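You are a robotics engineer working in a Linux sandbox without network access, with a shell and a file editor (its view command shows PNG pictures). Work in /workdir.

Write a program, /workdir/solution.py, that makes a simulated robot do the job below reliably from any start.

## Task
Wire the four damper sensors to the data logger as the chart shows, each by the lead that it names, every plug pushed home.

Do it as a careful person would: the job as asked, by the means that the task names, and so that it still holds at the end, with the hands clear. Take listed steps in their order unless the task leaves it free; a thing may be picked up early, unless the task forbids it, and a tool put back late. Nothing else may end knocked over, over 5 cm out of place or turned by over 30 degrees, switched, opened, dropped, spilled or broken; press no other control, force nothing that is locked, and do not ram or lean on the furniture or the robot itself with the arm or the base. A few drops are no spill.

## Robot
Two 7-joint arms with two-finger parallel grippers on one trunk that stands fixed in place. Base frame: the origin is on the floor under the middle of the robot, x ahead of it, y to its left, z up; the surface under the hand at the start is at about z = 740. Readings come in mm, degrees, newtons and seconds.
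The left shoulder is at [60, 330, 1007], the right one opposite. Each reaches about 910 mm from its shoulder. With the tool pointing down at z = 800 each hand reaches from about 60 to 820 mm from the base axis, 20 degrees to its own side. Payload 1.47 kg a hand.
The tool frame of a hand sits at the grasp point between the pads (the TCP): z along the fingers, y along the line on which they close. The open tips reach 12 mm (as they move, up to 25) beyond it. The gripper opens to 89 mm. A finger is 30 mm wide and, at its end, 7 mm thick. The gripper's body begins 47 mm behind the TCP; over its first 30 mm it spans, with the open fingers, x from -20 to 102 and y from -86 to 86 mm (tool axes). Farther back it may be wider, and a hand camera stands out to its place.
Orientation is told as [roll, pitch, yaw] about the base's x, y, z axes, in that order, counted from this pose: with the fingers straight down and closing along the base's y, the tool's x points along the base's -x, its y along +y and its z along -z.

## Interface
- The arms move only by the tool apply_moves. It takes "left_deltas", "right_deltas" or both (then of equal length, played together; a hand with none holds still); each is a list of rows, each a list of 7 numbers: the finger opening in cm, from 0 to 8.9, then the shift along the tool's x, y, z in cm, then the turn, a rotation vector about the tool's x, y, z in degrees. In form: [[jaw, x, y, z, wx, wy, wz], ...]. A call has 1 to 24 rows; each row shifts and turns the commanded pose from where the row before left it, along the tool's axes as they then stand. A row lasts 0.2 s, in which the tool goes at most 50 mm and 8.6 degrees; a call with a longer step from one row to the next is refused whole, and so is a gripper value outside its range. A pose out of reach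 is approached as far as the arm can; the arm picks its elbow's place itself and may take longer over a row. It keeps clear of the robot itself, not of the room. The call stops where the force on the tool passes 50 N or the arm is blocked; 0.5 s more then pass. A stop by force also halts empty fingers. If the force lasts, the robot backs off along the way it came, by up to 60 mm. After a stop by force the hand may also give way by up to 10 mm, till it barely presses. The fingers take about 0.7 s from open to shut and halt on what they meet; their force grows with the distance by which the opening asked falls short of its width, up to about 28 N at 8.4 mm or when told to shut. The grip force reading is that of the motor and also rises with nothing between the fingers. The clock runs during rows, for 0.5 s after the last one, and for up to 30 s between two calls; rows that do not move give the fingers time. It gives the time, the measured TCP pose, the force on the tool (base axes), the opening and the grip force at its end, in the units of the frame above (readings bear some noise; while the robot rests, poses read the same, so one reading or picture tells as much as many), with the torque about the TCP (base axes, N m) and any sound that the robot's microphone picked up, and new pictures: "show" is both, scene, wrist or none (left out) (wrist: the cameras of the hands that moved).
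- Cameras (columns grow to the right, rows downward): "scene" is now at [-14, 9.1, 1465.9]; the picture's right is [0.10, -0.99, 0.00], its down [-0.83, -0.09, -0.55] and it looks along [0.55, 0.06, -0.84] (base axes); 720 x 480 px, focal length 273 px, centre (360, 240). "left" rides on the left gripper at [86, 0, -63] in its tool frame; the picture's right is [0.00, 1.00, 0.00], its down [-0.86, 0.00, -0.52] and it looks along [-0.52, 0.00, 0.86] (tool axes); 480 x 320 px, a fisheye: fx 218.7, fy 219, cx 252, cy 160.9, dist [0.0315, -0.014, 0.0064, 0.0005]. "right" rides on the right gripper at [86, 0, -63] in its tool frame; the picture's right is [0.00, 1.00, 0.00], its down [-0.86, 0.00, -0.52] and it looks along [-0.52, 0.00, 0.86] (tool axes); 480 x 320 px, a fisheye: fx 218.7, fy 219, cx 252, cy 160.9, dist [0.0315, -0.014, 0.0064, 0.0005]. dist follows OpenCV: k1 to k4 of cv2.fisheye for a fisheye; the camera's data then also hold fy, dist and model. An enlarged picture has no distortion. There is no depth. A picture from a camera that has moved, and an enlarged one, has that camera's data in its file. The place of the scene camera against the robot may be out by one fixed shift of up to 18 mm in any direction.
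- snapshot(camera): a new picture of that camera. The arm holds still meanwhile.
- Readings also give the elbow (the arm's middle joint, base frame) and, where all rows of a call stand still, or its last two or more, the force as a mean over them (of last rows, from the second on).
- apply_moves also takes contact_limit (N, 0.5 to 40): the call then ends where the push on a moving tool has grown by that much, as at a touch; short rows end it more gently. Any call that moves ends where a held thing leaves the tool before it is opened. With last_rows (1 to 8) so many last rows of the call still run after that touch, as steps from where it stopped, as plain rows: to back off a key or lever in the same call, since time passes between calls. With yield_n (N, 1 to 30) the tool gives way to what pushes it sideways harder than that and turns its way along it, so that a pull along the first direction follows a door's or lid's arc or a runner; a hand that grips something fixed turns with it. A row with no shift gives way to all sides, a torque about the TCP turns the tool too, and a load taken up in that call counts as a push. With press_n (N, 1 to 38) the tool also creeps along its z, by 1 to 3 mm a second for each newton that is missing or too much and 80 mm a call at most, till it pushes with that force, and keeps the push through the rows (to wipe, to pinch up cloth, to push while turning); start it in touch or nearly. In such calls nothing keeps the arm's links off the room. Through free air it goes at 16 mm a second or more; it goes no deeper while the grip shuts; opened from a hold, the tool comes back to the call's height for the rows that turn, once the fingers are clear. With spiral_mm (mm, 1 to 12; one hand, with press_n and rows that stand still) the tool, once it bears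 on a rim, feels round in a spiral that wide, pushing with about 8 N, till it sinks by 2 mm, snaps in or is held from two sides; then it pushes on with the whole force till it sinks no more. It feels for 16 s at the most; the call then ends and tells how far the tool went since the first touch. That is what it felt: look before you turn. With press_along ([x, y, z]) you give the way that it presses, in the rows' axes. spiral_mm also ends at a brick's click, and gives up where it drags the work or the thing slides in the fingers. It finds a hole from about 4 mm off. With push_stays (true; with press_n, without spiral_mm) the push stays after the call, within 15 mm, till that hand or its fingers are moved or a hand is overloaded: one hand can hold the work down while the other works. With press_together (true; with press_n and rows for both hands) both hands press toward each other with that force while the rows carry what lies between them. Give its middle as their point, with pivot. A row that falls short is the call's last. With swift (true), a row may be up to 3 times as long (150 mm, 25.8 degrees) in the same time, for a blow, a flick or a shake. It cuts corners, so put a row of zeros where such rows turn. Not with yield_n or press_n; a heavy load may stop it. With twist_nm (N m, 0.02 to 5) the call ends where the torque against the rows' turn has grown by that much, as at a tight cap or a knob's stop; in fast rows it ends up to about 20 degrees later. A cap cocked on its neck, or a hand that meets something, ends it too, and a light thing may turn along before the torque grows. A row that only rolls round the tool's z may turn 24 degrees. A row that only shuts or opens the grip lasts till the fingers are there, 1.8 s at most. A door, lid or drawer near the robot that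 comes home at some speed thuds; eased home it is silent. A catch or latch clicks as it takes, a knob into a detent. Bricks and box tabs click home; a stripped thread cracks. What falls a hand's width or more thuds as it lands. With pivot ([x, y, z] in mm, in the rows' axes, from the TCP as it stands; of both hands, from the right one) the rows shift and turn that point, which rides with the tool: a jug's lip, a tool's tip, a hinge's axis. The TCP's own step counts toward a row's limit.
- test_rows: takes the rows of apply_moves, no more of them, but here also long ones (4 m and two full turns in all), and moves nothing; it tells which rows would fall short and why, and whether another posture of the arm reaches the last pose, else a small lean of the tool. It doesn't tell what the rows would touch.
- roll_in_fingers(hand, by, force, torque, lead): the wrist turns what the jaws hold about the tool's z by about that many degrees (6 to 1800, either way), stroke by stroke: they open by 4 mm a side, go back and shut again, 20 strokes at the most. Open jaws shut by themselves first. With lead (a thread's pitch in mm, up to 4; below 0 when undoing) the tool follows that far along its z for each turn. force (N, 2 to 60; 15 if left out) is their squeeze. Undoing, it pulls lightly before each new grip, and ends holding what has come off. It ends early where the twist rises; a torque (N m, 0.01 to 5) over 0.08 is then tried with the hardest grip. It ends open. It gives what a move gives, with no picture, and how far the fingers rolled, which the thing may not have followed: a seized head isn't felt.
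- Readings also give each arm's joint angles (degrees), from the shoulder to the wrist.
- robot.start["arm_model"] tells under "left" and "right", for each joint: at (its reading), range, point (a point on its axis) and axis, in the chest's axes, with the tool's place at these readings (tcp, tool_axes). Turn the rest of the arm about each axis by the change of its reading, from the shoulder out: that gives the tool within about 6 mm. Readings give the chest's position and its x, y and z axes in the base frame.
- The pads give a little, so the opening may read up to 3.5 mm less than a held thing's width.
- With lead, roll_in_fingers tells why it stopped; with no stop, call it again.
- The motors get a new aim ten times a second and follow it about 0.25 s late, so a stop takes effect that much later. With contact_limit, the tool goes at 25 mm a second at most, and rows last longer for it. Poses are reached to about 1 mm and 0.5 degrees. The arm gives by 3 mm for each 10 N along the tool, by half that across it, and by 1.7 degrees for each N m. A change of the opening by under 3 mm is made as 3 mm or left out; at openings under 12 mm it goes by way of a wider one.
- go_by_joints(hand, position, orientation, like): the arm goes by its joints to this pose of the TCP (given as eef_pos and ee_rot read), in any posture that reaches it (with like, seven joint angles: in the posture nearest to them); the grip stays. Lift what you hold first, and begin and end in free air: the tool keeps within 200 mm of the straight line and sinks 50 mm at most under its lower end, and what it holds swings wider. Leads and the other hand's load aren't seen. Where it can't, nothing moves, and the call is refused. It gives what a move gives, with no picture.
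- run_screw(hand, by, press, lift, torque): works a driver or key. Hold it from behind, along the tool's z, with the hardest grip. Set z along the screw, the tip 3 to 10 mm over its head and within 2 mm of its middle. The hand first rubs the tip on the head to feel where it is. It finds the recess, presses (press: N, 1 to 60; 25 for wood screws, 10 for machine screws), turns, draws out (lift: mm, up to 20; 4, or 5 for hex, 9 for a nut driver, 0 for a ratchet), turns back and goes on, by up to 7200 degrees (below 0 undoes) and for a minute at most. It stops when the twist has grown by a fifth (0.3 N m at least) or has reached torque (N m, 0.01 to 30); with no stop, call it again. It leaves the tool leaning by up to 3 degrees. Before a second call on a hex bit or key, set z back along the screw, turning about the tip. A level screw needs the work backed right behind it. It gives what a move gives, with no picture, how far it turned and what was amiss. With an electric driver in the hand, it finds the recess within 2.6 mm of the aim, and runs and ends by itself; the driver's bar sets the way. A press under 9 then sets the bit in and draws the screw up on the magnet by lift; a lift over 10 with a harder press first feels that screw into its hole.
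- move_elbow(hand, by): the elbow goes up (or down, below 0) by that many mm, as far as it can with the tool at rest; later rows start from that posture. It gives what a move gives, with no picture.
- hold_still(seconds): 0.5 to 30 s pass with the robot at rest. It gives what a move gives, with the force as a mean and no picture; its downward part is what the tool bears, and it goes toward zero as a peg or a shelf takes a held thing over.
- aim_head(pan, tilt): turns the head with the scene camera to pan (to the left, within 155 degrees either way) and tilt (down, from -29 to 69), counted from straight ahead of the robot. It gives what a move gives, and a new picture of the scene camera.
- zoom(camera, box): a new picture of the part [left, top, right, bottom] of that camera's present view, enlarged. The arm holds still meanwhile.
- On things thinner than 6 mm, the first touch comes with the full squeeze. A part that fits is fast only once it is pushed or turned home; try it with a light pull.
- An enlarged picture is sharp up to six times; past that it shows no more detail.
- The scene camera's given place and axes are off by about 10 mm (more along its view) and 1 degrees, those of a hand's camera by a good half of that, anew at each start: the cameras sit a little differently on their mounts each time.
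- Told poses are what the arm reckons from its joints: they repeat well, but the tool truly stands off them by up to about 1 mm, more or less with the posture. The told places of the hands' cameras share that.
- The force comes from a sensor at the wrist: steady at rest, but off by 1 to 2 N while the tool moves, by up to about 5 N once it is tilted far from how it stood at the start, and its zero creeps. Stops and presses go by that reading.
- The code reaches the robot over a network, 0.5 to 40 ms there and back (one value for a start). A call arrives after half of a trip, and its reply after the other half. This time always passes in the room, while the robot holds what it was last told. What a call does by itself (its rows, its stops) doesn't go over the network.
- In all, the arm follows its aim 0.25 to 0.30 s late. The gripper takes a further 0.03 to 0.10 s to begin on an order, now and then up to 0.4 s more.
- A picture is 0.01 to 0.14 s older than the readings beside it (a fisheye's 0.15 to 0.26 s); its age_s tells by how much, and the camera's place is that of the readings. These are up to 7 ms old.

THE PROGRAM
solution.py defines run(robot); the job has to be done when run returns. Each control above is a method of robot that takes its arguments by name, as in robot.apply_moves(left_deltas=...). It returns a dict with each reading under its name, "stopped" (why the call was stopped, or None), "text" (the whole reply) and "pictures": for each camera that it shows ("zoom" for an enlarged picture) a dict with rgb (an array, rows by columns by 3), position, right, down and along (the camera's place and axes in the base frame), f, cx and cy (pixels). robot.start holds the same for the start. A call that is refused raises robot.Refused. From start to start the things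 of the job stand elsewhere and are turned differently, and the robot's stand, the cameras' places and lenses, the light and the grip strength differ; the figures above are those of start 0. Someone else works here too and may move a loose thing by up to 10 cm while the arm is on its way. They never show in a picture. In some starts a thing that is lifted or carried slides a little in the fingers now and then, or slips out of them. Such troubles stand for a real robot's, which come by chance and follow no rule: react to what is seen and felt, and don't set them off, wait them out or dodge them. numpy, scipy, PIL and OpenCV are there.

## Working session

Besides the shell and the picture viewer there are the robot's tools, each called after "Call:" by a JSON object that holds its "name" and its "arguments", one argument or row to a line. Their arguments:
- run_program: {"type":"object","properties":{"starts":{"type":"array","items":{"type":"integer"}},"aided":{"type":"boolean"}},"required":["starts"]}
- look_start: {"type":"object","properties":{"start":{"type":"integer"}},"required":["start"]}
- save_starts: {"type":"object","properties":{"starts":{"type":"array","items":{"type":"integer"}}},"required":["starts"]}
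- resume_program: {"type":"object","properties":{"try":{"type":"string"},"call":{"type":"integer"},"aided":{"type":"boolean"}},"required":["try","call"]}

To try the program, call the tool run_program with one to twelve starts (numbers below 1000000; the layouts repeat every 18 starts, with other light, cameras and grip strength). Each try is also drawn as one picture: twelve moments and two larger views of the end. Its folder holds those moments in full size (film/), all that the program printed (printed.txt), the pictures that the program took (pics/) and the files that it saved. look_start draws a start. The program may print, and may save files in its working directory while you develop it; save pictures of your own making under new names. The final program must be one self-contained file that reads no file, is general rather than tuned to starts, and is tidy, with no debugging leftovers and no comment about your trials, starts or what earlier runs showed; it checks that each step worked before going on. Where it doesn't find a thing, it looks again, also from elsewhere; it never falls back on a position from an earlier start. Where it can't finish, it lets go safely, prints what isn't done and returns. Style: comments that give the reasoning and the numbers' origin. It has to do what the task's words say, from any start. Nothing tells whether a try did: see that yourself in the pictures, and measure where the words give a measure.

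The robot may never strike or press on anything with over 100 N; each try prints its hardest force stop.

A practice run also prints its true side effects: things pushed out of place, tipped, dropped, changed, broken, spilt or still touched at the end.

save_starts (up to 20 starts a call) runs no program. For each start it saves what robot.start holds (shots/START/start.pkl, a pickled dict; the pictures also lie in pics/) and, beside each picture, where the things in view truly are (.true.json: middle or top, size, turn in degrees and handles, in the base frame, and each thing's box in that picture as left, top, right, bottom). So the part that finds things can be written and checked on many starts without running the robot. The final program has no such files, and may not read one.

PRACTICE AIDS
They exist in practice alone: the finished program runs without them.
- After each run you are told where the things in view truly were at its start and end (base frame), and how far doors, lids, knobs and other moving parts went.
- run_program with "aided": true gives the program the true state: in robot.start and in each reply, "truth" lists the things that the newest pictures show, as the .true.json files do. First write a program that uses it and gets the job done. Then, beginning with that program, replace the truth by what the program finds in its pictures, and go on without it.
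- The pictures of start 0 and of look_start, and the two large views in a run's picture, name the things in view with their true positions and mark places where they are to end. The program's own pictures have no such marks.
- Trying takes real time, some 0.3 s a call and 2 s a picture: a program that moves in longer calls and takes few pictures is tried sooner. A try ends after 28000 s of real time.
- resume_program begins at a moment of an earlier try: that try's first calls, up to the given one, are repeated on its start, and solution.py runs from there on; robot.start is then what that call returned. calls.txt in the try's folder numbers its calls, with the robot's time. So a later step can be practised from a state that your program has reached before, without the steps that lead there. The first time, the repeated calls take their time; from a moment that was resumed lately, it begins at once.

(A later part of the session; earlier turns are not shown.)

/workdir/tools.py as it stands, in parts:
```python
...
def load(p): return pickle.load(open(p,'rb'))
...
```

View /workdir/v/a.png

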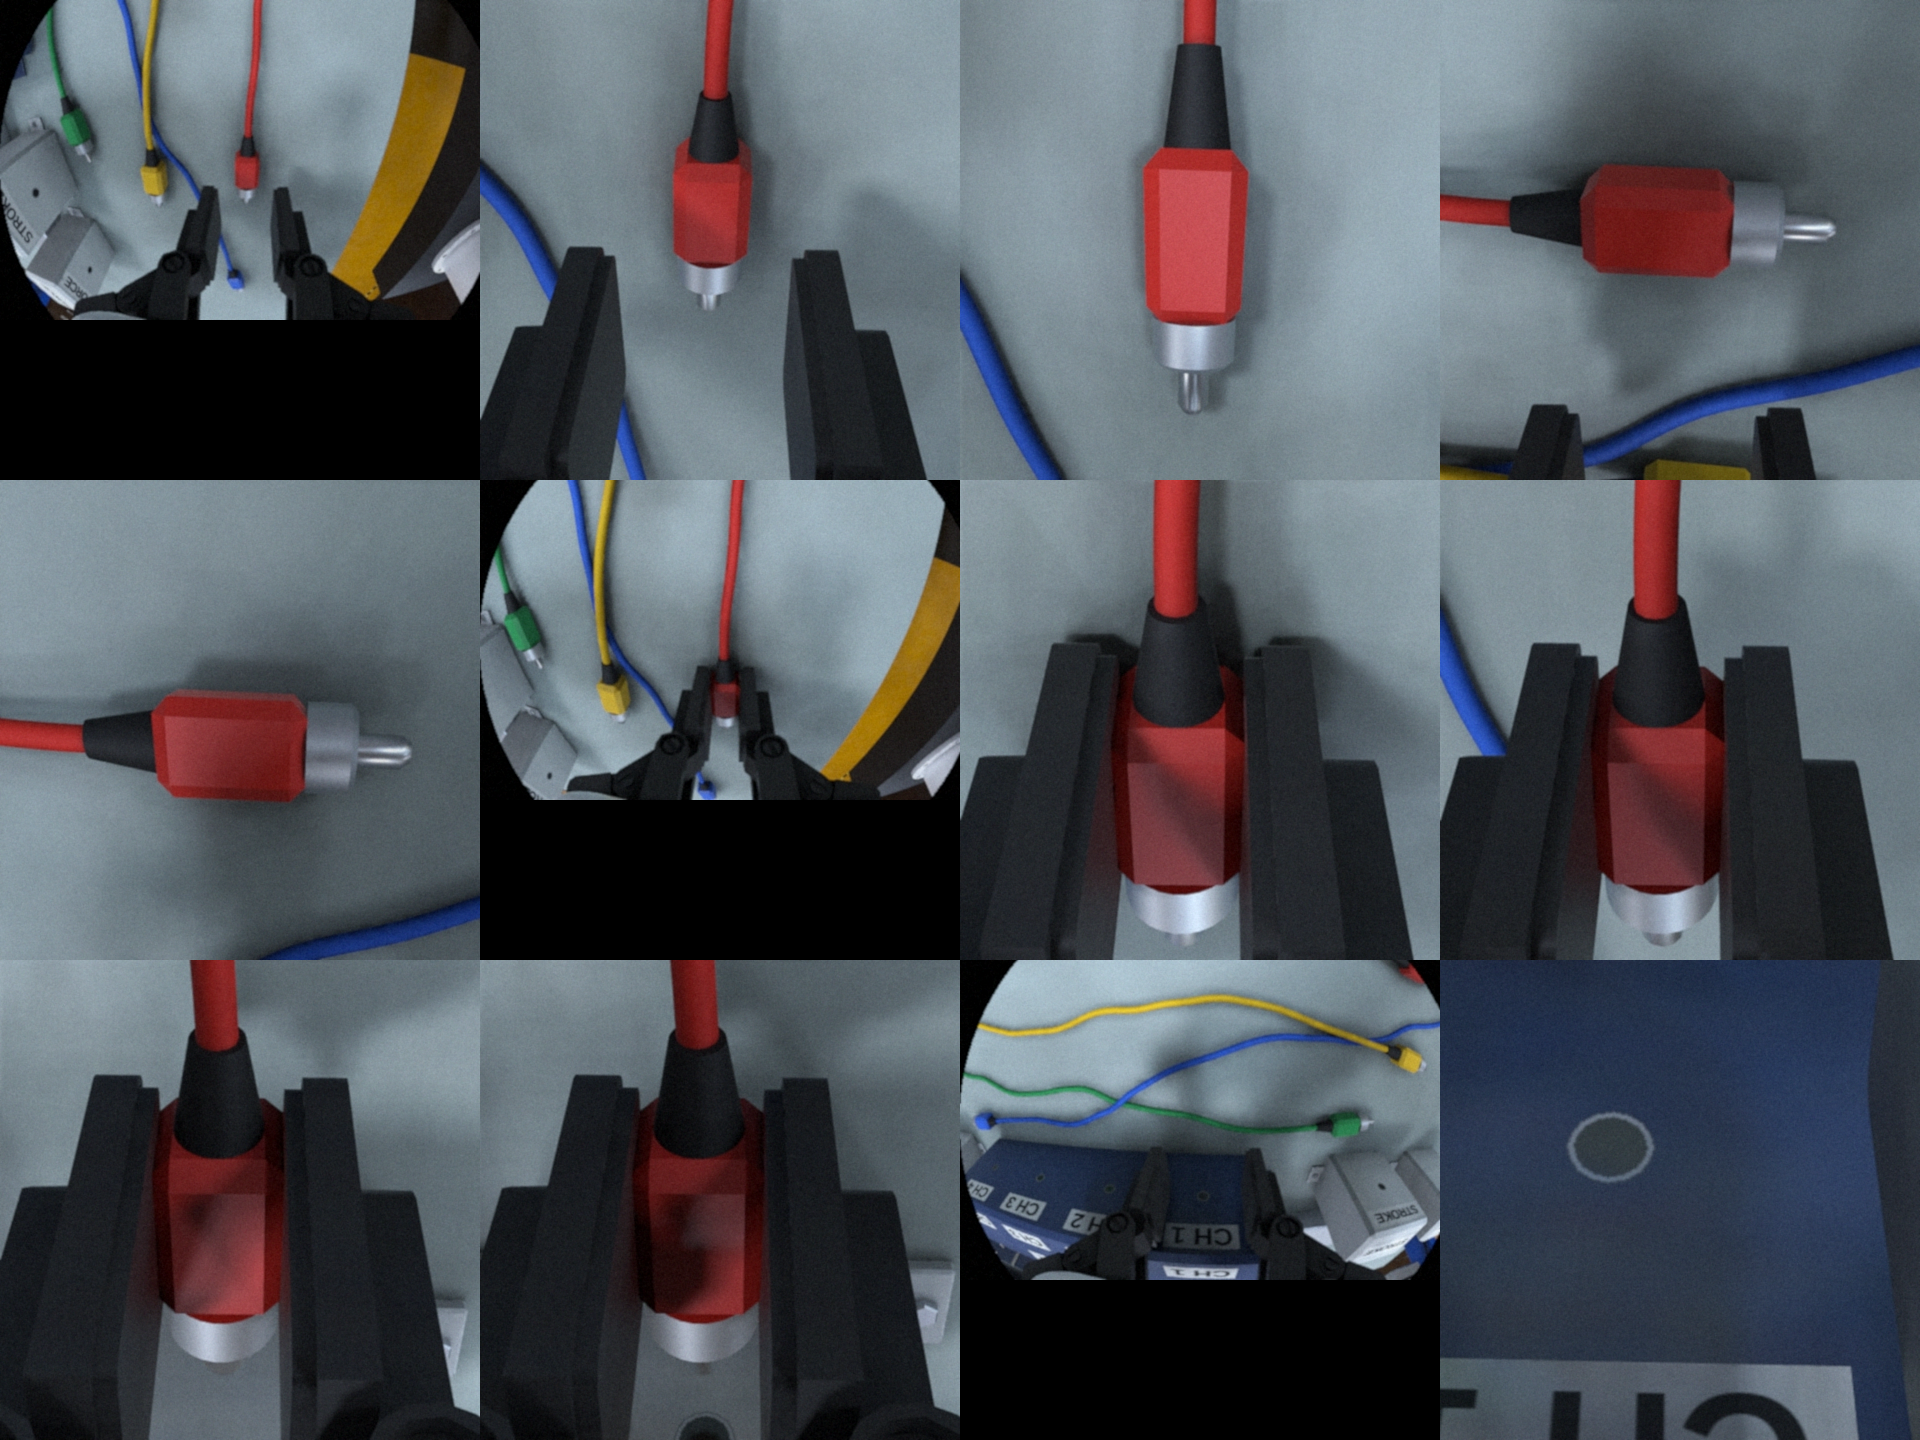

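View /workdir/v/b.png

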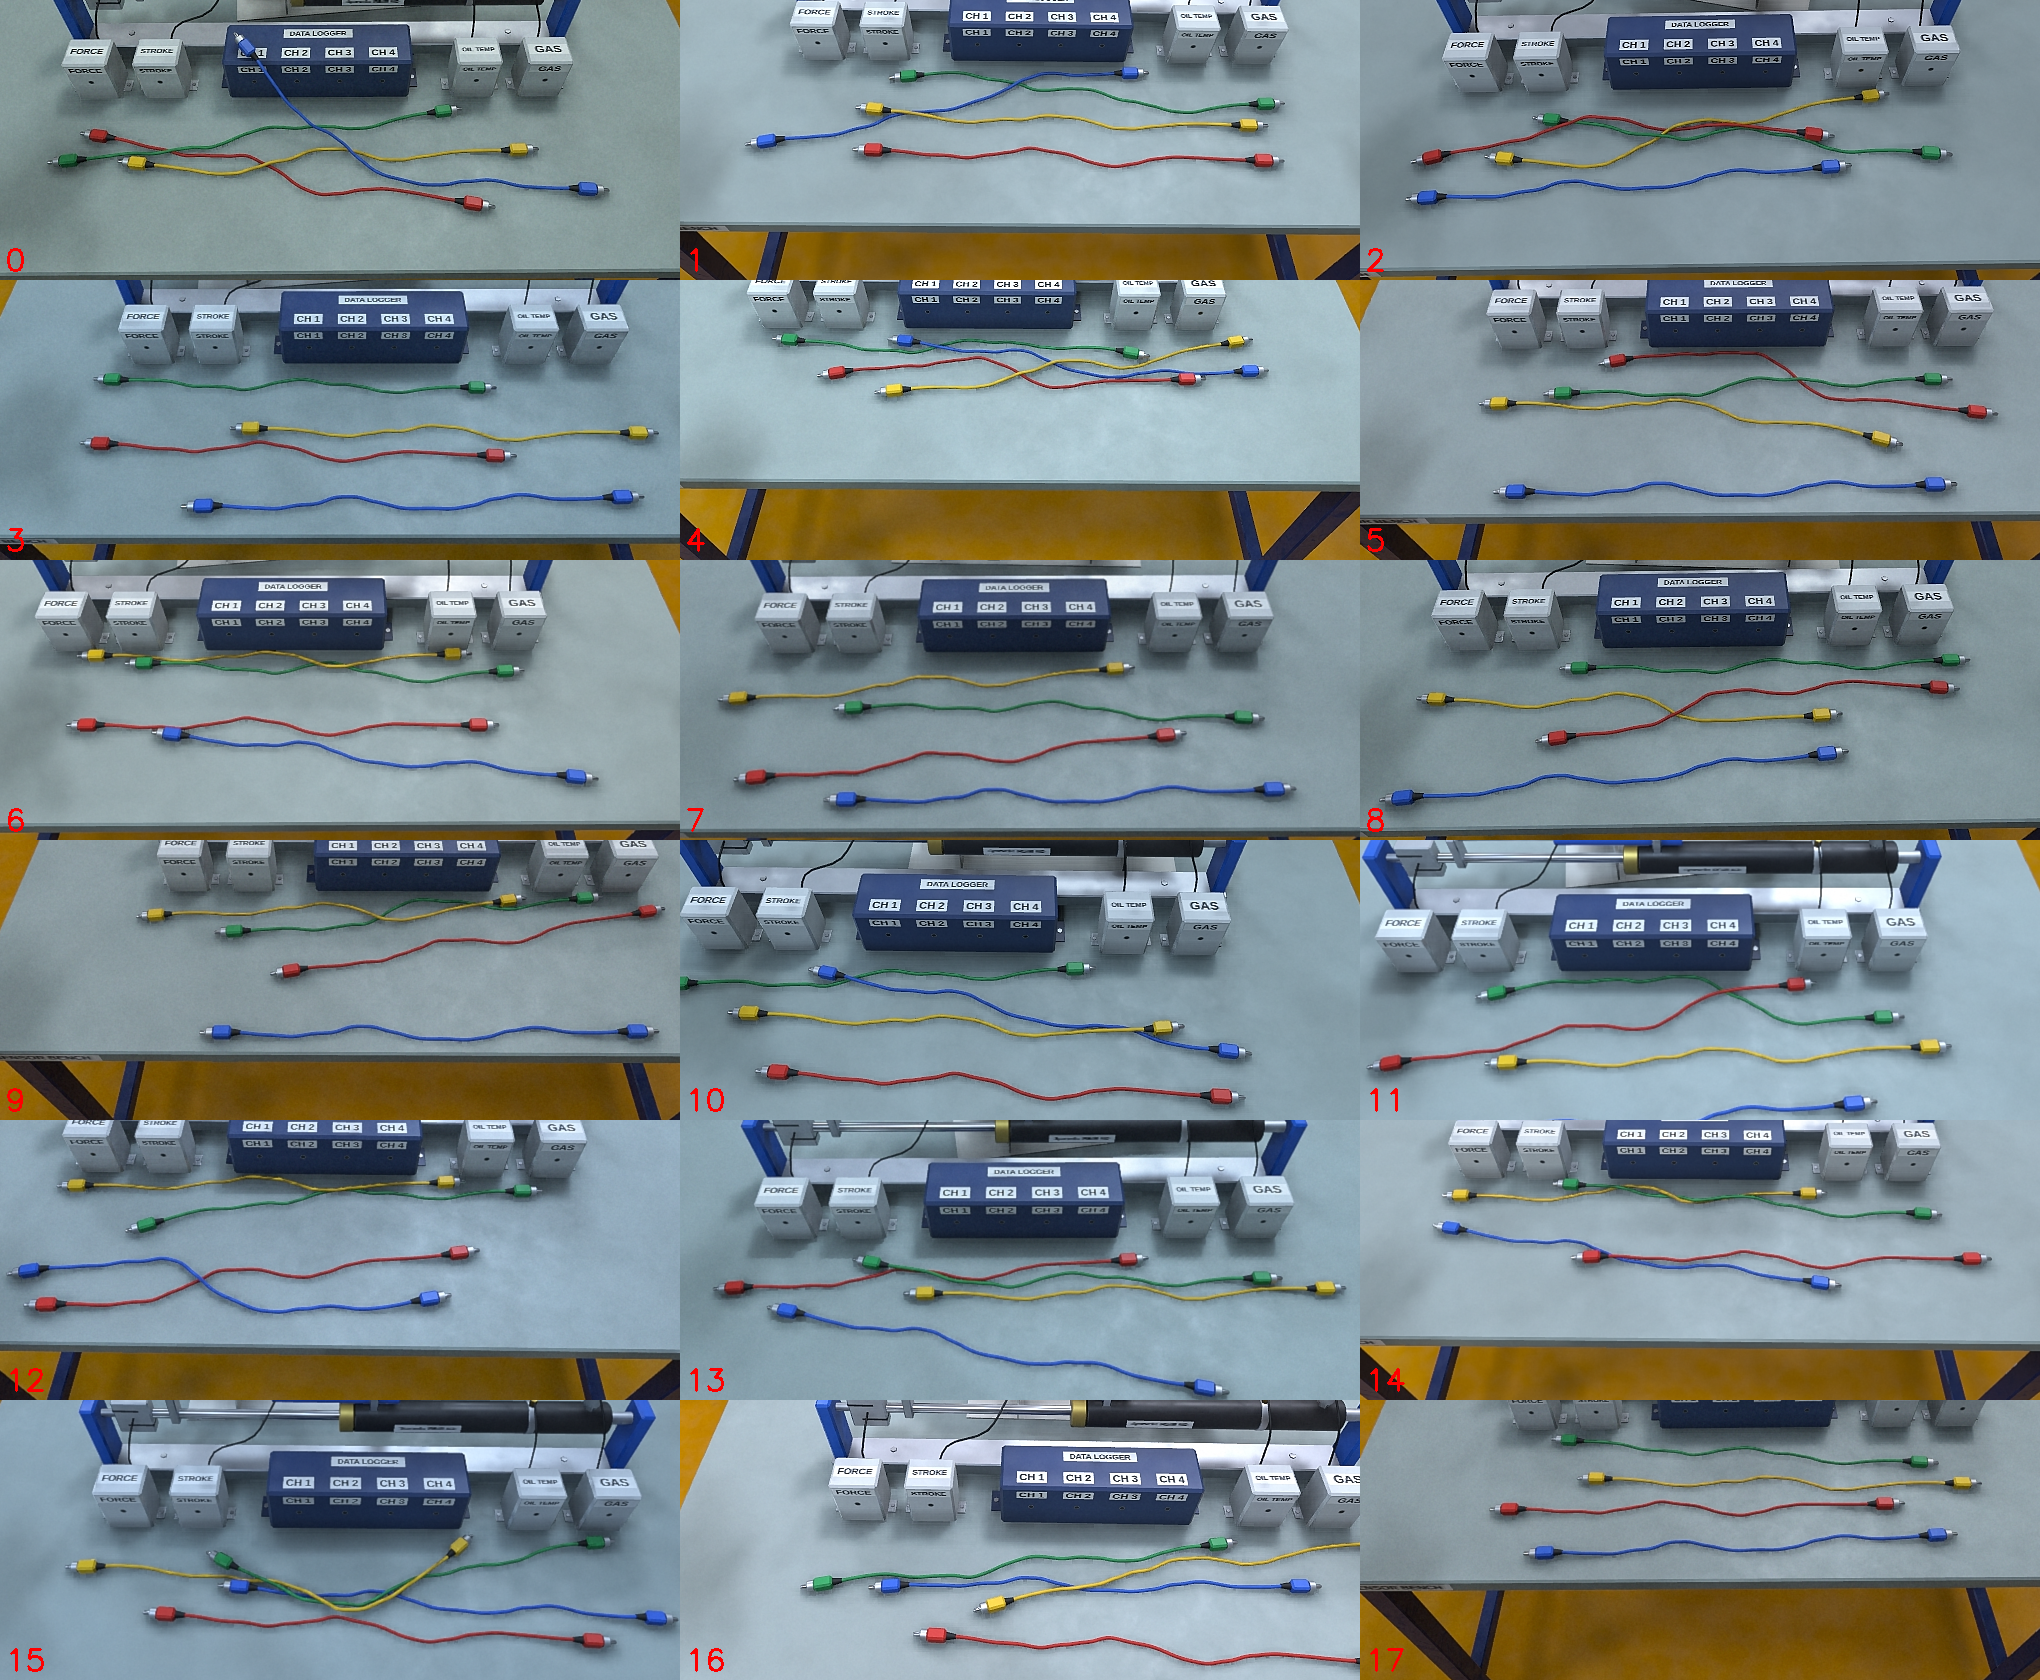

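```bash
cd /workdir; python - <<'E'
import pickle,numpy as np
np.set_printoptions(precision=2,suppress=True,linewidth=170)
s=pickle.load(open('shots/0/start.pkl','rb'))
print(s.keys())
for h in ('left','right'):
    m=s['arm_model'][h]
    print(h,type(m), m.keys() if isinstance(m,dict) else '')
    for k,v in m.items():
        if k=='joints':
            for j in v: print('  ',j)
        else: print('  ',k,v)
print({k:(v if k!='rgb' else v.shape) for k,v in s['pictures']['left'].items()})
E
cat runs/004_start1/printed.txt | cut -c1-260; cat shots/0/pics/000_scene.true.json | head -c 1500
```

```text
dict_keys(['stopped', 'text', 'time_s', 'left_eef_pos', 'left_ee_rot', 'left_contact_force', 'left_ft_torque', 'left_gripper_width', 'left_finger_force', 'left_joint angles', 'left_elbow', 'right_eef_pos', 'right_ee_rot', 'right_contact_force', 'right_ft_torque', 'right_gripper_width', 'right_finger_force', 'right_joint angles', 'right_elbow', 'chest position', 'chest axes', 'head pan, tilt', 'pictures', 'arm_model'])
left <class 'dict'> dict_keys(['at', 'range', 'point', 'axis', 'slides', 'tcp', 'tool_axes'])
   at [67.19, -38.31, -26.97, 121.16, -16.38, 93.95, -135.64]
   range [[-175.0, 175.0], [-116.0, 118.0], [-175.0, 175.0], [-3.0, 181.0], [-175.0, 175.0], [-95.0, 178.0], [-175.0, 175.0]]
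   point [[60.0, 330.0, 0.0], [60.0, 330.0, 0.0], [-10.4, 497.4, 229.9], [25.8, 472.8, 258.9], [282.0, 253.2, 356.0], [282.0, 253.2, 356.0], [336.3, 200.3, 258.8]]
   axis [[0.0, 0.0, -1.0], [0.9218, 0.3877, 0.0], [0.2403, -0.5714, -0.7847], [0.6836, 0.6735, -0.2811], [-0.7141, 0.6969, -0.0668], [0.6984, 0.7157, 0.0002], [0.0013, -0.0016, 1.0]]
   slides [False, False, False, False, False, False, False]
   tcp [336.1, 200.5, 109.0]
   tool_axes [[-1.0, -0.001, 0.0013], [-0.001, 1.0, 0.0016], [-0.0013, 0.0016, -1.0]]
right <class 'dict'> dict_keys(['at', 'range', 'point', 'axis', 'slides', 'tcp', 'tool_axes'])
   at [27.5, -2.62, 4.12, 111.68, 0.2, 70.92, -148.46]
   range [[-175.0, 175.0], [-116.0, 118.0], [-175.0, 175.0], [-3.0, 181.0], [-175.0, 175.0], [-95.0, 178.0], [-175.0, 175.0]]
   point [[60.0, -330.0, 0.0], [60.0, -330.0, 0.0], [48.1, -336.2, 292.7], [92.8, -308.7, 295.1], [390.1, -125.8, 256.5], [390.1, -125.8, 256.5], [454.9, -86.0, 159.5]]
   axis [[0.0, 0.0, 1.0], [-0.4617, 0.887, 0.0], [-0.0405, -0.0211, 0.999], [-0.5242, 0.8516, -0.0033], [0.8055, 0.4945, -0.3266], [-0.5232, 0.8522, 0.0], [0.0003, 0.0002, -1.0]]
   slides [False, False, False, False, False, False, False]
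   tcp [454.9, -86.0, 9.7]
   tool_axes [[-1.0, -0.0002, -0.0003], [-0.0002, 1.0, 0.0002], [0.0003, 0.0002, -1.0]]
{'position': array([ 249.8,  199.7, 1177.8]), 'right': array([-0.,  1.,  0.]), 'down': array([0.86, 0.  , 0.52]), 'along': array([ 0.52,  0.  , -0.86]), 'f': 218.7, 'cx': 252.0, 'cy': 160.9, 'fy': 219.0, 'dist': array([ 0.03, -0.01,  0.01,  0.  ]), 'model': 'fisheye', 'age_s': 0.165, 'rgb': (320, 480, 3)}
right want [ 250 -420 1050] [  0.   0. -45.] got [ 248.8 -420.6 1049.5] [0.1, -0.1, -44.9] J [31.4, -68.3, -28.3, 142.5, -26.8, 101.8, -120.9] F [0.1, -0.1, 0.1] t 2.2
left want [ 420  100 1050] [ 0. 35.  0.] got [ 419.2   99.7 1050.1] [-0.3, 35.0, -0.4] J [41.4, 18.1, -21.7, 82.2, 18.9, 113.9, -159.0] F [0.9, 0.5, 1.1] t 3.7
left grip 8.9 88.8 0.0
left grip 4.0 40.4 0.1
left grip 2.8 28.4 0.1
left grip 1.5 15.2 0.0
left grip 0 0.0 20.9
left grip 2.8 28.0 0.0
left want [403 182 850] [ 0.  0. 90.] got [402.8 182.1 850.3] [0.1, -0.1, 90.3] J [40.0, -7.7, -16.8, 146.3, -3.4, 41.3, -63.8] F [0.1, 0.2, 0.0] t 12.9
left want [403 182 800] [ 0.  0. 90.] got [403.2 182.5 800.6] [0.2, -0.1, 90.1] J [40.1, 0.3, -16.9, 148.3, 0.2, 31.6, -66.7] F [0.2, -0.4, 0.1] t 13.8
left want [403 250 790] [ 0.  0. 90.] got [402.5 249.8 789.1] [-0.4, 0.0, 89.9] J [34.5, -1.6, -21.5, 153.4, -1.4, 27.7, -76.0] F [-0.1, -0.2, 0.3] t 14.9
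left want [440 182 790] [0. 0. 0.] got [440.1 182.3 790.9] [-0.1, 0.4, -0.3] J [40.0, 7.7, -18.4, 141.4, 5.1, 31.6, -162.9] F [-0.1, 0.3, 0.0] t 17.9
left want [470 190 790] [0. 0. 0.] got [470.4 190.4 789.9] [-0.1, -0.1, 0.2] J [37.5, 11.8, -18.3, 136.4, 7.1, 32.5, -166.2] F [0.0, -0.4, -0.2] t 18.7
left want [330 250 800] [ 0.  0. 90.] got [329.5 249.5 800.1] [-0.3, 0.0, 90.2] J [30.3, -17.7, -15.9, 166.6, -9.7, 30.5, -66.3] F [0.0, 0.1, -0.1] t 21.7
left want [330 250 775] [ 0.  0. 90.] got [331.  250.7 775.7] [0.3, 0.0, 90.1] J [31.5, -10.9, -17.2, 166.6, -7.7, 24.3, -68.3] F [0.3, 0.2, 0.1] t 22.4
STOP apply_moves stopped in row 7 (left hand): the force on the tool changed by as much as was asked; the commanded pose now lies on the row's line, as far along as the tool got
left want [330 250 750] [ 0.  0. 90.] got [330.  249.8 764.9] [0.2, 0.0, 90.1] J [32.1, -8.1, -17.4, 166.9, -6.6, 21.2, -68.8] F [-0.3, 0.7, 1.5] t 24.3
time_s: 24.3
left_eef_pos: [330.0, 249.8, 764.9]
left_ee_rot: [0.2, 0.0, 90.1]
left_contact_force: [-0.3, 0.7, 1.5]
left_ft_torque: [0.02, -0.04, 0.01]
left_gripper_width: 28.0
left_finger_force: 0.1
left_joint angles: [32.1, -8.1, -17.4, 166.9, -6.6, 21.2, -68.8]
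left_elbow: [75.2, 338.9, 1304.0]
right_eef_pos: [249.0, -420.2, 1049.9]
right_ee_rot: [0.1, 0.0, -44.8]
right_contact_force: [0.0, 0.1, 0.0]
right_ft_torque: [-0.02, 0.01, -0.01]
right_gripper_width: 88.8
right_finger_force: 0.0
right_joint angles: [31.4, -68.2, -28.3, 142.4, -26.7, 101.8, -120.9]
right_elbow: [-145.1, -483.9, 1159.2]
left joints allow a turn about the tool's z of: [150.0, -250.0]
chest position: [0.2, 0.0, 1007.1]
chest axes: [[1.0, 0.0, 0.0], [0.0, 1.0, 0.0], [0.0, 0.0, 1.0]]
head pan, tilt: [1.5, 54.5]
stopped in row 7 (left hand): the force on the tool changed by as much as was asked; the commanded pose now lies on the row's line, as far along as the tool got
left want [330 250 900] [ 0.  0. 90.] got [329.1 249.2 900. ] [-0.1, 0.0, 89.6] J [29.7, -34.8, -12.9, 158.8, -8.9, 55.6, -66.3] F [-0.2, -0.1, -0.2] t 25.9
left want [480 250 900] [0. 0. 0.] got [480.8 250.3 899.4] [0.2, 0.1, -0.4] J [45.8, -3.4, -34.7, 131.9, -2.8, 51.1, -167.5] F [-0.1, 0.0, -0.1] t 28.9
left want [480 330 900] [0. 0. 0.] got [479.1 329.8 900.5] [0.0, 0.0, 0.3] J [40.0, -6.1, -39.5, 133.7, -4.9, 51.1, -175.9] F [-0.2, -0.2, 0.1] t 29.8
left want [480 380 900] [0. 0. 0.] got [480.6 379.7 900.8] [-0.1, 0.0, 0.2] J [65.9, -12.2, -70.8, 132.6, -14.5, 52.4, -175.3] F [0.0, -0.5, 0.1] t 30.7
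left want [480 430 900] [0. 0. 0.] got [479.5 429.3 899.4] [0.0, 0.0, -0.1] J [72.1, -19.5, -81.9, 130.5, -23.8, 54.8, -175.2] F [-0.1, -0.6, 0.2] t 31.7
left want [480 430 900] [  0.   0. -10.] got [479.9 430.4 899.9] [-0.1, -0.1, -9.9] J [76.5, -32.0, -83.1, 129.1, -36.9, 60.8, -175.4] F [-0.4, -0.1, -0.2] t 32.6
left want [600 430 950] [  0.   0. -10.] got [600.1 429.6 950.2] [0.2, 0.2, -9.9] J [110.6, -43.7, -100.1, 96.6, -44.1, 78.5, -172.0] F [-0.2, -0.6, 0.1] t 34.0
every row is in reach
[112.0, -38.7, -104.9, 97.3, -39.0, 75.2, -174.9] [179.9, 491.1, 1227.0] [0.2, 0.1, -9.8]
[109.3, -57.3, -88.6, 95.4, -57.5, 88.2, -165.7] [190.9, 545.0, 1166.0] [0.2, -0.1, -10.3]
[111.5, -71.6, -77.6, 94.1, -70.6, 100.4, -160.9] [207.9, 566.8, 1109.9] [0.1, -0.1, -10.3]
[116.0, -84.9, -66.4, 93.4, -83.1, 113.1, -158.4] [230.0, 569.9, 1054.1] [0.1, 0.0, -10.3]
{"time_s": 0.0, "things": [{"name": "yellow lead", "centre": [405.0, 35.0, 744.0], "corners": [[395.0, 277.0, 747.0], [416.0, -208.0, 747.0], [416.0, -208.0, 747.0], [395.0, 277.0, 747.0]], "top_z": 747.0, "box": [295, 253, 451, 262]}, {"name": "yellow plug", "centre": [399.0, 301.0, 747.0], "size": [15.0, 15.0, 54.0], "yaw": -97.0, "tilt": 90, "foot_top_z": [740.0, 755.0], "box": [279, 249, 295, 256]}, {"name": "yellow plug", "centre": [417.0, -233.0, 747.0], "size": [15.0, 15.0, 54.0], "yaw": -73.0, "tilt": 90, "foot_top_z": [740.0, 755.0], "box": [450, 259, 468, 265]}, {"name": "blue lead", "centre": [406.0, -58.0, 761.0], "corners": [[358.0, -289.0, 747.0], [358.0, -289.0, 747.0], [513.0, 135.0, 832.0], [513.0, 135.0, 832.0]], "top_z": 832.0, "box": [343, 211, 480, 282]}, {"name": "blue plug", "centre": [531.0, 151.0, 839.0], "size": [15.0, 15.0, 54.0], "yaw": 43.0, "tilt": 107, "foot_top_z": [825.0, 854.0], "box": [333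, 198, 344, 212]}, {"name": "blue plug", "centre": [356.0, -314.0, 747.0], "size": [15.0, 15.0, 54.0], "yaw": -118.0, "tilt": 90, "foot_top_z": [740.0, 755.0], "box": [480, 279, 499, 285]}, {"name": "green lead", "centre": [443.0, 131.0, 744.0], "corners": [[405.0, 373.0, 747.0], [478.0, -111.0, 747.0], [478.0, -111.0, 747.0], [405.0, 373.0, 747.0]], "top_z": 747.0, "box": [265, 241, 418, 250]}, {"name": "green plug", "centre": [403.0, 398.0, 747.0], "size": [15.0, 15.0, 54.0], "yaw": -95.0, "tilt": 90, "foot_top_z": [740.0, 755.0], "box": [249, 246, 266, 2
```

```bash
cd /workdir; cat runs/008_start1/printed.txt | cut -c1-250; echo; cat runs/009_start1/printed.txt | cut -c1-250; echo; cat runs/011_start1/printed.txt | cut -c1-250
```

```text
right want [ 250 -420 1050] [  0.   0. -45.] got [ 249.1 -420.4 1049.7] [0.1, 0.3, -45.0] J [31.4, -68.1, -28.5, 142.3, -26.6, 101.8, -120.8] F [0.3, 0.0, -0.2] t 2.3
left grip 3 30.0 0.0
left want [403 179 850] [ 0.  0. 93.] got [403.3 178.7 850.1] [0.1, 0.3, 93.3] J [33.4, -7.2, -9.8, 146.1, -1.5, 40.9, -61.9] F [0.0, 0.0, 0.1] t 6.6
left want [403 179 785] [ 0.  0. 93.] got [403.  179.1 785.8] [0.0, -0.2, 92.7] J [33.3, 3.1, -9.4, 148.6, 0.7, 28.5, -63.9] F [0.2, -0.2, 0.3] t 7.5
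[402.8, 179.2, 785.5] [-0.1, -0.2, 92.7]
[402.9, 179.2, 785.6] [-0.1, -0.2, 92.7]
[402.9, 179.2, 785.6] [-0.1, -0.2, 92.7]
left want [403 179 767] [ 0.  0. 93.] got [402.9 178.7 766.9] [0.0, -0.2, 93.2] J [33.2, 6.6, -9.0, 148.7, 2.0, 24.9, -64.4] F [0.6, -0.2, -0.2] t 11.8
step [0, 0, 0] [402.5, 178.9, 766.6] [0.0, -0.2, 93.1] F [0.1, -0.1, 0.0] T [0.01, 0.01, 0.0] w 30.0 0.0 13.0 []
wall 31.958717584609985
left grip 0 15.2 27.8
step [0, 0, 0] [402.5, 178.9, 766.6] [0.0, -0.2, 93.1] F [0.1, -0.1, 0.0] T [0.01, -0.01, 0.0] w 15.2 28.1 15.0 []
wall 40.91436004638672
wall 42.11359882354736
left want [403 179 810] [ 0.  0. 93.] got [403.1 179.3 810.5] [0.0, 0.3, 93.1] J [32.8, -1.3, -9.2, 148.1, 0.1, 33.2, -63.3] F [-0.1, -0.3, -0.2] t 16.2
step [0, 0, 0] [403.3, 179.1, 810.4] [0.0, 0.3, 93.1] F [0.0, 0.0, -0.3] T [0.0, 0.0, 0.01] w 15.2 28.6 17.3 []
left want [480 279 830] [0. 0. 0.] got [480.8 278.8 830.3] [0.2, 0.1, -0.1] J [21.9, 4.2, -14.9, 137.1, 1.4, 38.9, -174.2] F [-0.3, -0.3, -0.1] t 20.3
left want [510 279 799] [0. 0. 0.] got [509.9 279.  799.2] [-0.2, -0.3, 0.0] J [11.8, 12.7, -5.3, 132.3, 2.3, 34.8, -175.3] F [-0.1, 0.2, -0.3] t 21.4
step [0, 0, 0] [509.6, 279.0, 798.9] [-0.2, -0.3, 0.0] F [-0.1, 0.0, -0.2] T [-0.01, -0.03, 0.01] w 15.2 27.9 22.5 []
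wall 90.85679388046265
left want [521 279 799] [0. 0. 0.] got [521.3 279.1 798.7] [-0.2, 0.3, 0.0] J [11.5, 14.7, -5.2, 129.3, 2.6, 36.3, -175.7] F [-0.1, -0.1, -0.1] t 23.3
step [0, 0, 0] [521.3, 279.2, 798.9] [-0.2, 0.2, 0.0] F [-0.2, -0.2, -0.1] T [0.01, -0.03, 0.02] w 15.2 27.7 24.4 []
step [1, 0, 0] [522.3, 279.3, 798.8] [-0.2, 0.2, 0.0] F [-0.2, -0.1, -0.2] T [0.01, -0.03, 0.02] w 15.2 27.8 25.6 []
step [1, 0, 0] [523.4, 279.2, 798.6] [-0.2, 0.2, 0.0] F [-0.2, -0.2, -0.2] T [0.01, -0.03, 0.01] w 15.2 27.7 26.7 []
step [1, 0, 0] [524.0, 279.1, 798.7] [-0.2, 0.2, 0.0] F [-0.1, -0.1, -0.1] T [0.0, -0.02, 0.02] w 15.2 28.1 27.8 []
step [1, 0, 0] [525.4, 279.3, 799.5] [-0.2, 0.2, 0.0] F [-0.1, 0.0, -0.2] T [-0.01, -0.02, 0.01] w 15.2 27.6 28.9 []
step [1, 0, 0] [526.2, 279.2, 799.5] [-0.2, 0.2, 0.0] F [-0.3, -0.1, -0.3] T [-0.01, -0.05, 0.01] w 15.2 28.5 30.0 []
step [1, 0, 0] [527.3, 279.4, 799.3] [-0.2, 0.2, 0.0] F [-0.3, -0.1, -0.1] T [0.01, -0.05, 0.01] w 15.2 27.9 31.2 []
step [1, 0, 0] [528.2, 279.4, 799.4] [-0.2, 0.2, 0.0] F [-0.2, -0.1, -0.1] T [0.01, -0.03, 0.01] w 15.2 28.0 32.3 []
step [1, 0, 0] [529.2, 279.1, 799.0] [-0.2, 0.2, 0.0] F [-0.3, -0.1, -0.2] T [0.0, -0.04, 0.02] w 15.2 28.0 33.4 []
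step [1, 0, 0] [530.2, 279.4, 799.0] [-0.2, 0.2, 0.0] F [-0.2, 0.1, -0.3] T [-0.02, -0.02, 0.02] w 15.2 28.1 34.5 []
step [1, 0, 0] [530.2, 279.4, 798.7] [-0.2, 0.4, 0.0] F [-2.7, -0.1, 0.3] T [0.0, 0.03, 0.01] w 15.2 28.2 35.6 []
step [1, 0, 0] [530.0, 279.4, 798.4] [-0.2, 0.5, 0.0] F [-4.9, -0.1, 1.3] T [0.01, 0.05, 0.01] w 15.2 28.4 36.8 []
step [1, 0, 0] [530.1, 279.4, 798.5] [-0.2, 0.6, 0.0] F [-6.8, -0.1, 1.4] T [0.02, 0.07, 0.01] w 15.2 27.4 37.9 []
step [1, 0, 0] [530.1, 279.4, 798.5] [-0.1, 0.7, 0.0] F [-9.2, 0.0, 2.5] T [0.01, 0.08, 0.01] w 14.8 27.5 39.0 []
step [1, 0, 0] [530.2, 279.4, 798.6] [-0.1, 0.8, 0.0] F [-11.3, 0.1, 3.4] T [0.01, 0.11, 0.01] w 14.8 28.3 40.1 []
step [1, 0, 0] [530.2, 279.4, 798.5] [-0.1, 1.0, 0.0] F [-13.4, 0.1, 4.3] T [0.01, 0.11, 0.01] w 14.8 28.0 41.3 []
step [1, 0, 0] [530.3, 279.4, 798.3] [-0.1, 1.1, -0.1] F [-15.2, 0.0, 5.0] T [0.02, 0.14, 0.01] w 14.8 28.0 42.4 []
step [1, 0, 0] [530.3, 279.4, 797.9] [-0.1, 1.2, -0.1] F [-16.9, 0.1, 5.5] T [0.01, 0.14, 0.02] w 14.8 27.5 43.5 []
step [1, 0, 0] [530.4, 279.2, 797.2] [-0.1, 1.4, -0.1] F [-18.8, 0.0, 6.2] T [0.02, 0.16, 0.02] w 14.8 27.8 44.6 []
step [1, 0, 0] [530.4, 279.2, 797.2] [-0.1, 1.5, -0.1] F [-20.3, -0.1, 6.4] T [0.02, 0.19, 0.02] w 14.8 27.8 45.7 []
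step [1, 0, 0] [530.5, 279.2, 797.2] [-0.1, 1.6, -0.1] F [-22.3, 0.1, 7.4] T [0.01, 0.21, 0.01] w 14.8 28.1 46.9 []
step [1, 0, 0] [530.5, 279.2, 797.0] [0.0, 1.7, -0.2] F [-24.4, 0.1, 8.2] T [0.01, 0.23, 0.02] w 14.8 27.8 48.0 []
step [1, 0, 0] [530.4, 279.2, 796.8] [0.0, 1.8, -0.2] F [-26.4, 0.2, 8.8] T [0.01, 0.25, 0.01] w 14.8 28.3 49.1 []
wall 219.69748616218567
left grip 2.8 28.0 0.0
step [0, 0, 0] [530.4, 279.3, 796.8] [0.0, 1.8, -0.1] F [-0.1, 0.0, 0.1] T [0.01, -0.01, 0.0] w 28.0 0.2 52.0 []
left want [530.4 279.3 856.8] [0. 0. 0.] got [541.1 279.  859.5] [0.1, -1.5, -0.2] J [10.9, 9.8, -4.8, 124.3, 0.8, 44.5, -174.6] F [-0.1, 0.1, -0.1] t 53.4
left want [450 279 880] [0. 0. 0.] got [450.  278.5 879.2] [0.1, -0.2, 0.3] J [11.5, -7.4, -3.9, 140.7, -0.9, 46.5, -171.4] F [0.0, 0.2, 0.0] t 55.3
   T [524.0, 306.0, 748.0] -145.0 90
   T [384.0, -175.0, 747.0] -68.0 90

[521.3 279.1 799.1]
step [5.7 0.3 5.4] [527.2, 279.2, 804.8] [-0.2, 0.2, 0.0] F [-0.1, 0.0, -0.4] T [-0.01, -0.03, 0.02] w 15.2 27.5 25.7 []
step [1.5, 0, 0] [527.9, 279.1, 804.7] [-0.2, 0.2, 0.0] F [-0.1, -0.2, -0.2] T [0.01, -0.03, 0.01] w 15.2 28.1 26.5 []
step [1.5, 0, 0] [529.5, 279.2, 804.5] [-0.2, 0.2, 0.0] F [-0.1, 0.1, -0.2] T [-0.02, -0.01, 0.01] w 15.2 28.2 27.2 []
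step [1.5, 0, 0] [530.4, 279.4, 804.0] [-0.1, 0.3, 0.1] F [-1.4, 0.8, -0.9] T [0.01, 0.01, 0.04] w 15.2 27.9 27.9 []
step [1.5, 0, 0] [531.6, 279.8, 804.1] [-0.1, 0.4, 0.0] F [-3.7, 0.5, 0.7] T [0.02, 0.0, 0.03] w 15.2 27.8 28.6 []
step [1.5, 0, 0] [532.6, 279.5, 804.1] [-0.1, 0.5, 0.0] F [-5.8, 0.5, 1.4] T [0.01, 0.01, 0.03] w 15.2 27.9 29.4 []
step [1.5, 0, 0] [532.9, 279.5, 804.1] [-0.1, 0.5, 0.0] F [-7.7, 0.7, 2.8] T [0.01, -0.01, 0.04] w 15.2 27.4 30.1 []
step [1.5, 0, 0] [533.6, 279.7, 804.2] [-0.1, 0.7, 0.0] F [-9.5, 0.6, 3.6] T [0.02, 0.0, 0.04] w 15.2 27.8 30.8 []
step [1.5, 0, 0] [534.0, 279.7, 804.2] [-0.1, 0.7, 0.0] F [-11.4, 0.7, 5.1] T [0.01, 0.01, 0.04] w 15.2 28.2 31.5 []
step [3, 0, 0] [534.9, 279.6, 804.3] [-0.1, 0.9, 0.0] F [-16.0, 0.7, 6.9] T [0.02, 0.05, 0.04] w 15.2 27.8 32.2 []
step [3, 0, 0] [538.4, 279.5, 804.3] [-0.1, 1.0, 0.1] F [-16.5, 1.9, 7.1] T [0.04, 0.09, 0.07] w 15.2 27.9 33.0 ['heard: snap']
step [3, 0, 0] [539.8, 279.7, 804.0] [-0.1, 1.0, 0.0] F [-18.9, 0.9, 8.0] T [0.01, 0.07, 0.02] w 15.2 27.8 33.7 []
step [3, 0, 0] [540.0, 279.7, 803.8] [0.0, 1.5, 0.0] F [-24.8, 2.2, 11.0] T [0.02, 0.13, 0.05] w 14.8 28.3 34.4 []
step [3, 0, 0] [540.6, 279.7, 803.4] [0.1, 2.1, 0.0] F [-30.2, 2.3, 12.2] T [0.0, 0.34, -0.02] w 14.8 28.1 35.1 []
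step [3, 0, 0] [541.0, 279.7, 803.3] [0.2, 2.5, -0.1] F [-33.4, 2.3, 14.5] T [0.01, 0.51, -0.01] w 14.8 27.8 35.9 []
   T [543.0, 280.0, 785.0] -30.0 90
   T [384.0, -173.0, 747.0] 137.0 90
step [-3, 0, 0] [540.9, 279.6, 803.1] [0.2, 2.2, 0.0] F [-28.3, 2.3, 11.6] T [0.01, 0.47, 0.0] w 14.8 27.9 36.6 []
step [-3, 0, 0] [540.7, 279.6, 803.0] [0.2, 1.9, 0.0] F [-21.1, 2.0, 7.0] T [0.0, 0.4, 0.02] w 14.8 28.1 37.3 []
step [-3, 0, 0] [540.6, 279.6, 802.9] [0.2, 1.5, 0.1] F [-13.9, 1.7, 3.5] T [0.01, 0.31, 0.03] w 14.8 28.1 38.1 []
step [-3, 0, 0] [540.5, 279.5, 802.7] [0.1, 1.1, 0.1] F [-7.2, 1.3, -0.4] T [-0.01, 0.27, 0.04] w 14.8 27.7 38.8 []
step [-3, 0, 0] [540.4, 279.6, 802.6] [0.1, 0.8, 0.0] F [-3.0, 0.1, -2.6] T [-0.02, 0.21, 0.01] w 14.8 27.9 39.5 []
step [-3, 0, 0] [540.2, 279.6, 802.5] [0.0, 0.5, 0.0] F [3.5, -0.3, -6.4] T [-0.01, 0.14, 0.01] w 14.8 28.2 40.2 []
step [-3, 0, 0] [540.0, 279.6, 802.3] [0.0, 0.1, 0.0] F [10.1, -0.4, -9.3] T [-0.02, 0.09, 0.01] w 14.8 28.0 41.0 []
step [-3, 0, 0] [539.2, 279.6, 802.1] [0.0, -0.2, 0.0] F [14.3, -0.6, -11.0] T [-0.01, 0.01, 0.0] w 14.8 28.2 41.7 []
step [-3, 0, 0] [536.3, 279.5, 802.4] [0.0, -0.2, 0.0] F [14.8, -0.4, -11.1] T [-0.02, 0.03, -0.01] w 14.8 28.1 42.4 []
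step [-3, 0, 0] [527.3, 279.6, 804.8] [0.0, 0.2, 0.0] F [0.0, 0.0, -0.2] T [0.0, -0.01, 0.01] w 14.8 27.8 43.1 ['heard: pop']
wall 89.44529342651367

left want [520 146 850] [0. 0. 0.] got [520.6 146.3 849.6] [0.0, 0.1, 0.0] J [40.9, 14.6, -19.9, 120.3, 6.9, 46.3, -163.2] F [0.1, -0.2, -0.1] t 4.4
left want [520 146 786] [0. 0. 0.] got [520.  146.1 786.8] [0.0, 0.0, 0.0] J [40.8, 22.0, -19.3, 122.4, 11.9, 37.2, -166.7] F [0.1, 0.0, 0.1] t 5.7
STOP apply_moves stopped in row 5 (left hand): the force on the tool changed by as much as was asked; the commanded pose now lies on the row's line, as far along as the tool got
left want [520 146 775] [0. 0. 0.] got [519.9 145.7 779.1] [0.0, 0.0, -0.1] J [40.4, 23.0, -18.7, 122.5, 12.3, 36.2, -167.0] F [-0.1, 0.0, 0.4] t 7.3
step [0, 0, 0] [519.9, 145.8, 779.0] [0.0, 0.0, -0.1] F [-0.1, 0.0, 0.2] T [0.0, 0.0, 0.0] w 0.0 22.8 8.4 []
   T [527.0, 150.0, 747.0] -153.0 90
   T [483.0, -384.0, 747.0] -88.0 90
step [-12, 0, 0] [509.3, 145.2, 779.0] [-0.1, -0.3, -0.1] F [1.9, 0.0, 2.9] T [0.03, -0.02, 0.0] w 0.0 21.9 9.6 []
   T [519.0, 149.0, 747.0] 8.0 90
   T [483.0, -384.0, 747.0] -88.0 90
step [-12, 0, 0] [496.9, 145.6, 778.9] [0.0, -0.3, -0.1] F [1.9, 0.6, 3.4] T [0.03, -0.05, 0.01] w 0.0 22.0 10.7 []
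   T [509.0, 150.0, 747.0] 9.0 90
   T [483.0, -384.0, 747.0] -90.0 90
step [-12, 0, 0] [485.2, 145.6, 779.1] [-0.1, -0.3, -0.1] F [2.0, -0.1, 3.4] T [0.01, -0.06, 0.0] w 0.0 22.5 11.9 []
   T [499.0, 150.0, 747.0] 10.0 90
   T [483.0, -384.0, 747.0] -95.0 90
step [0, 0, 40] [483.5, 146.2, 817.4] [0.0, 0.0, -0.1] F [0.0, -0.1, -0.2] T [0.02, 0.0, 0.0] w 0.0 23.1 12.8 []
   T [498.0, 150.0, 747.0] -123.0 90
   T [483.0, -384.0, 747.0] -94.0 90
wall 55.74729537963867
```

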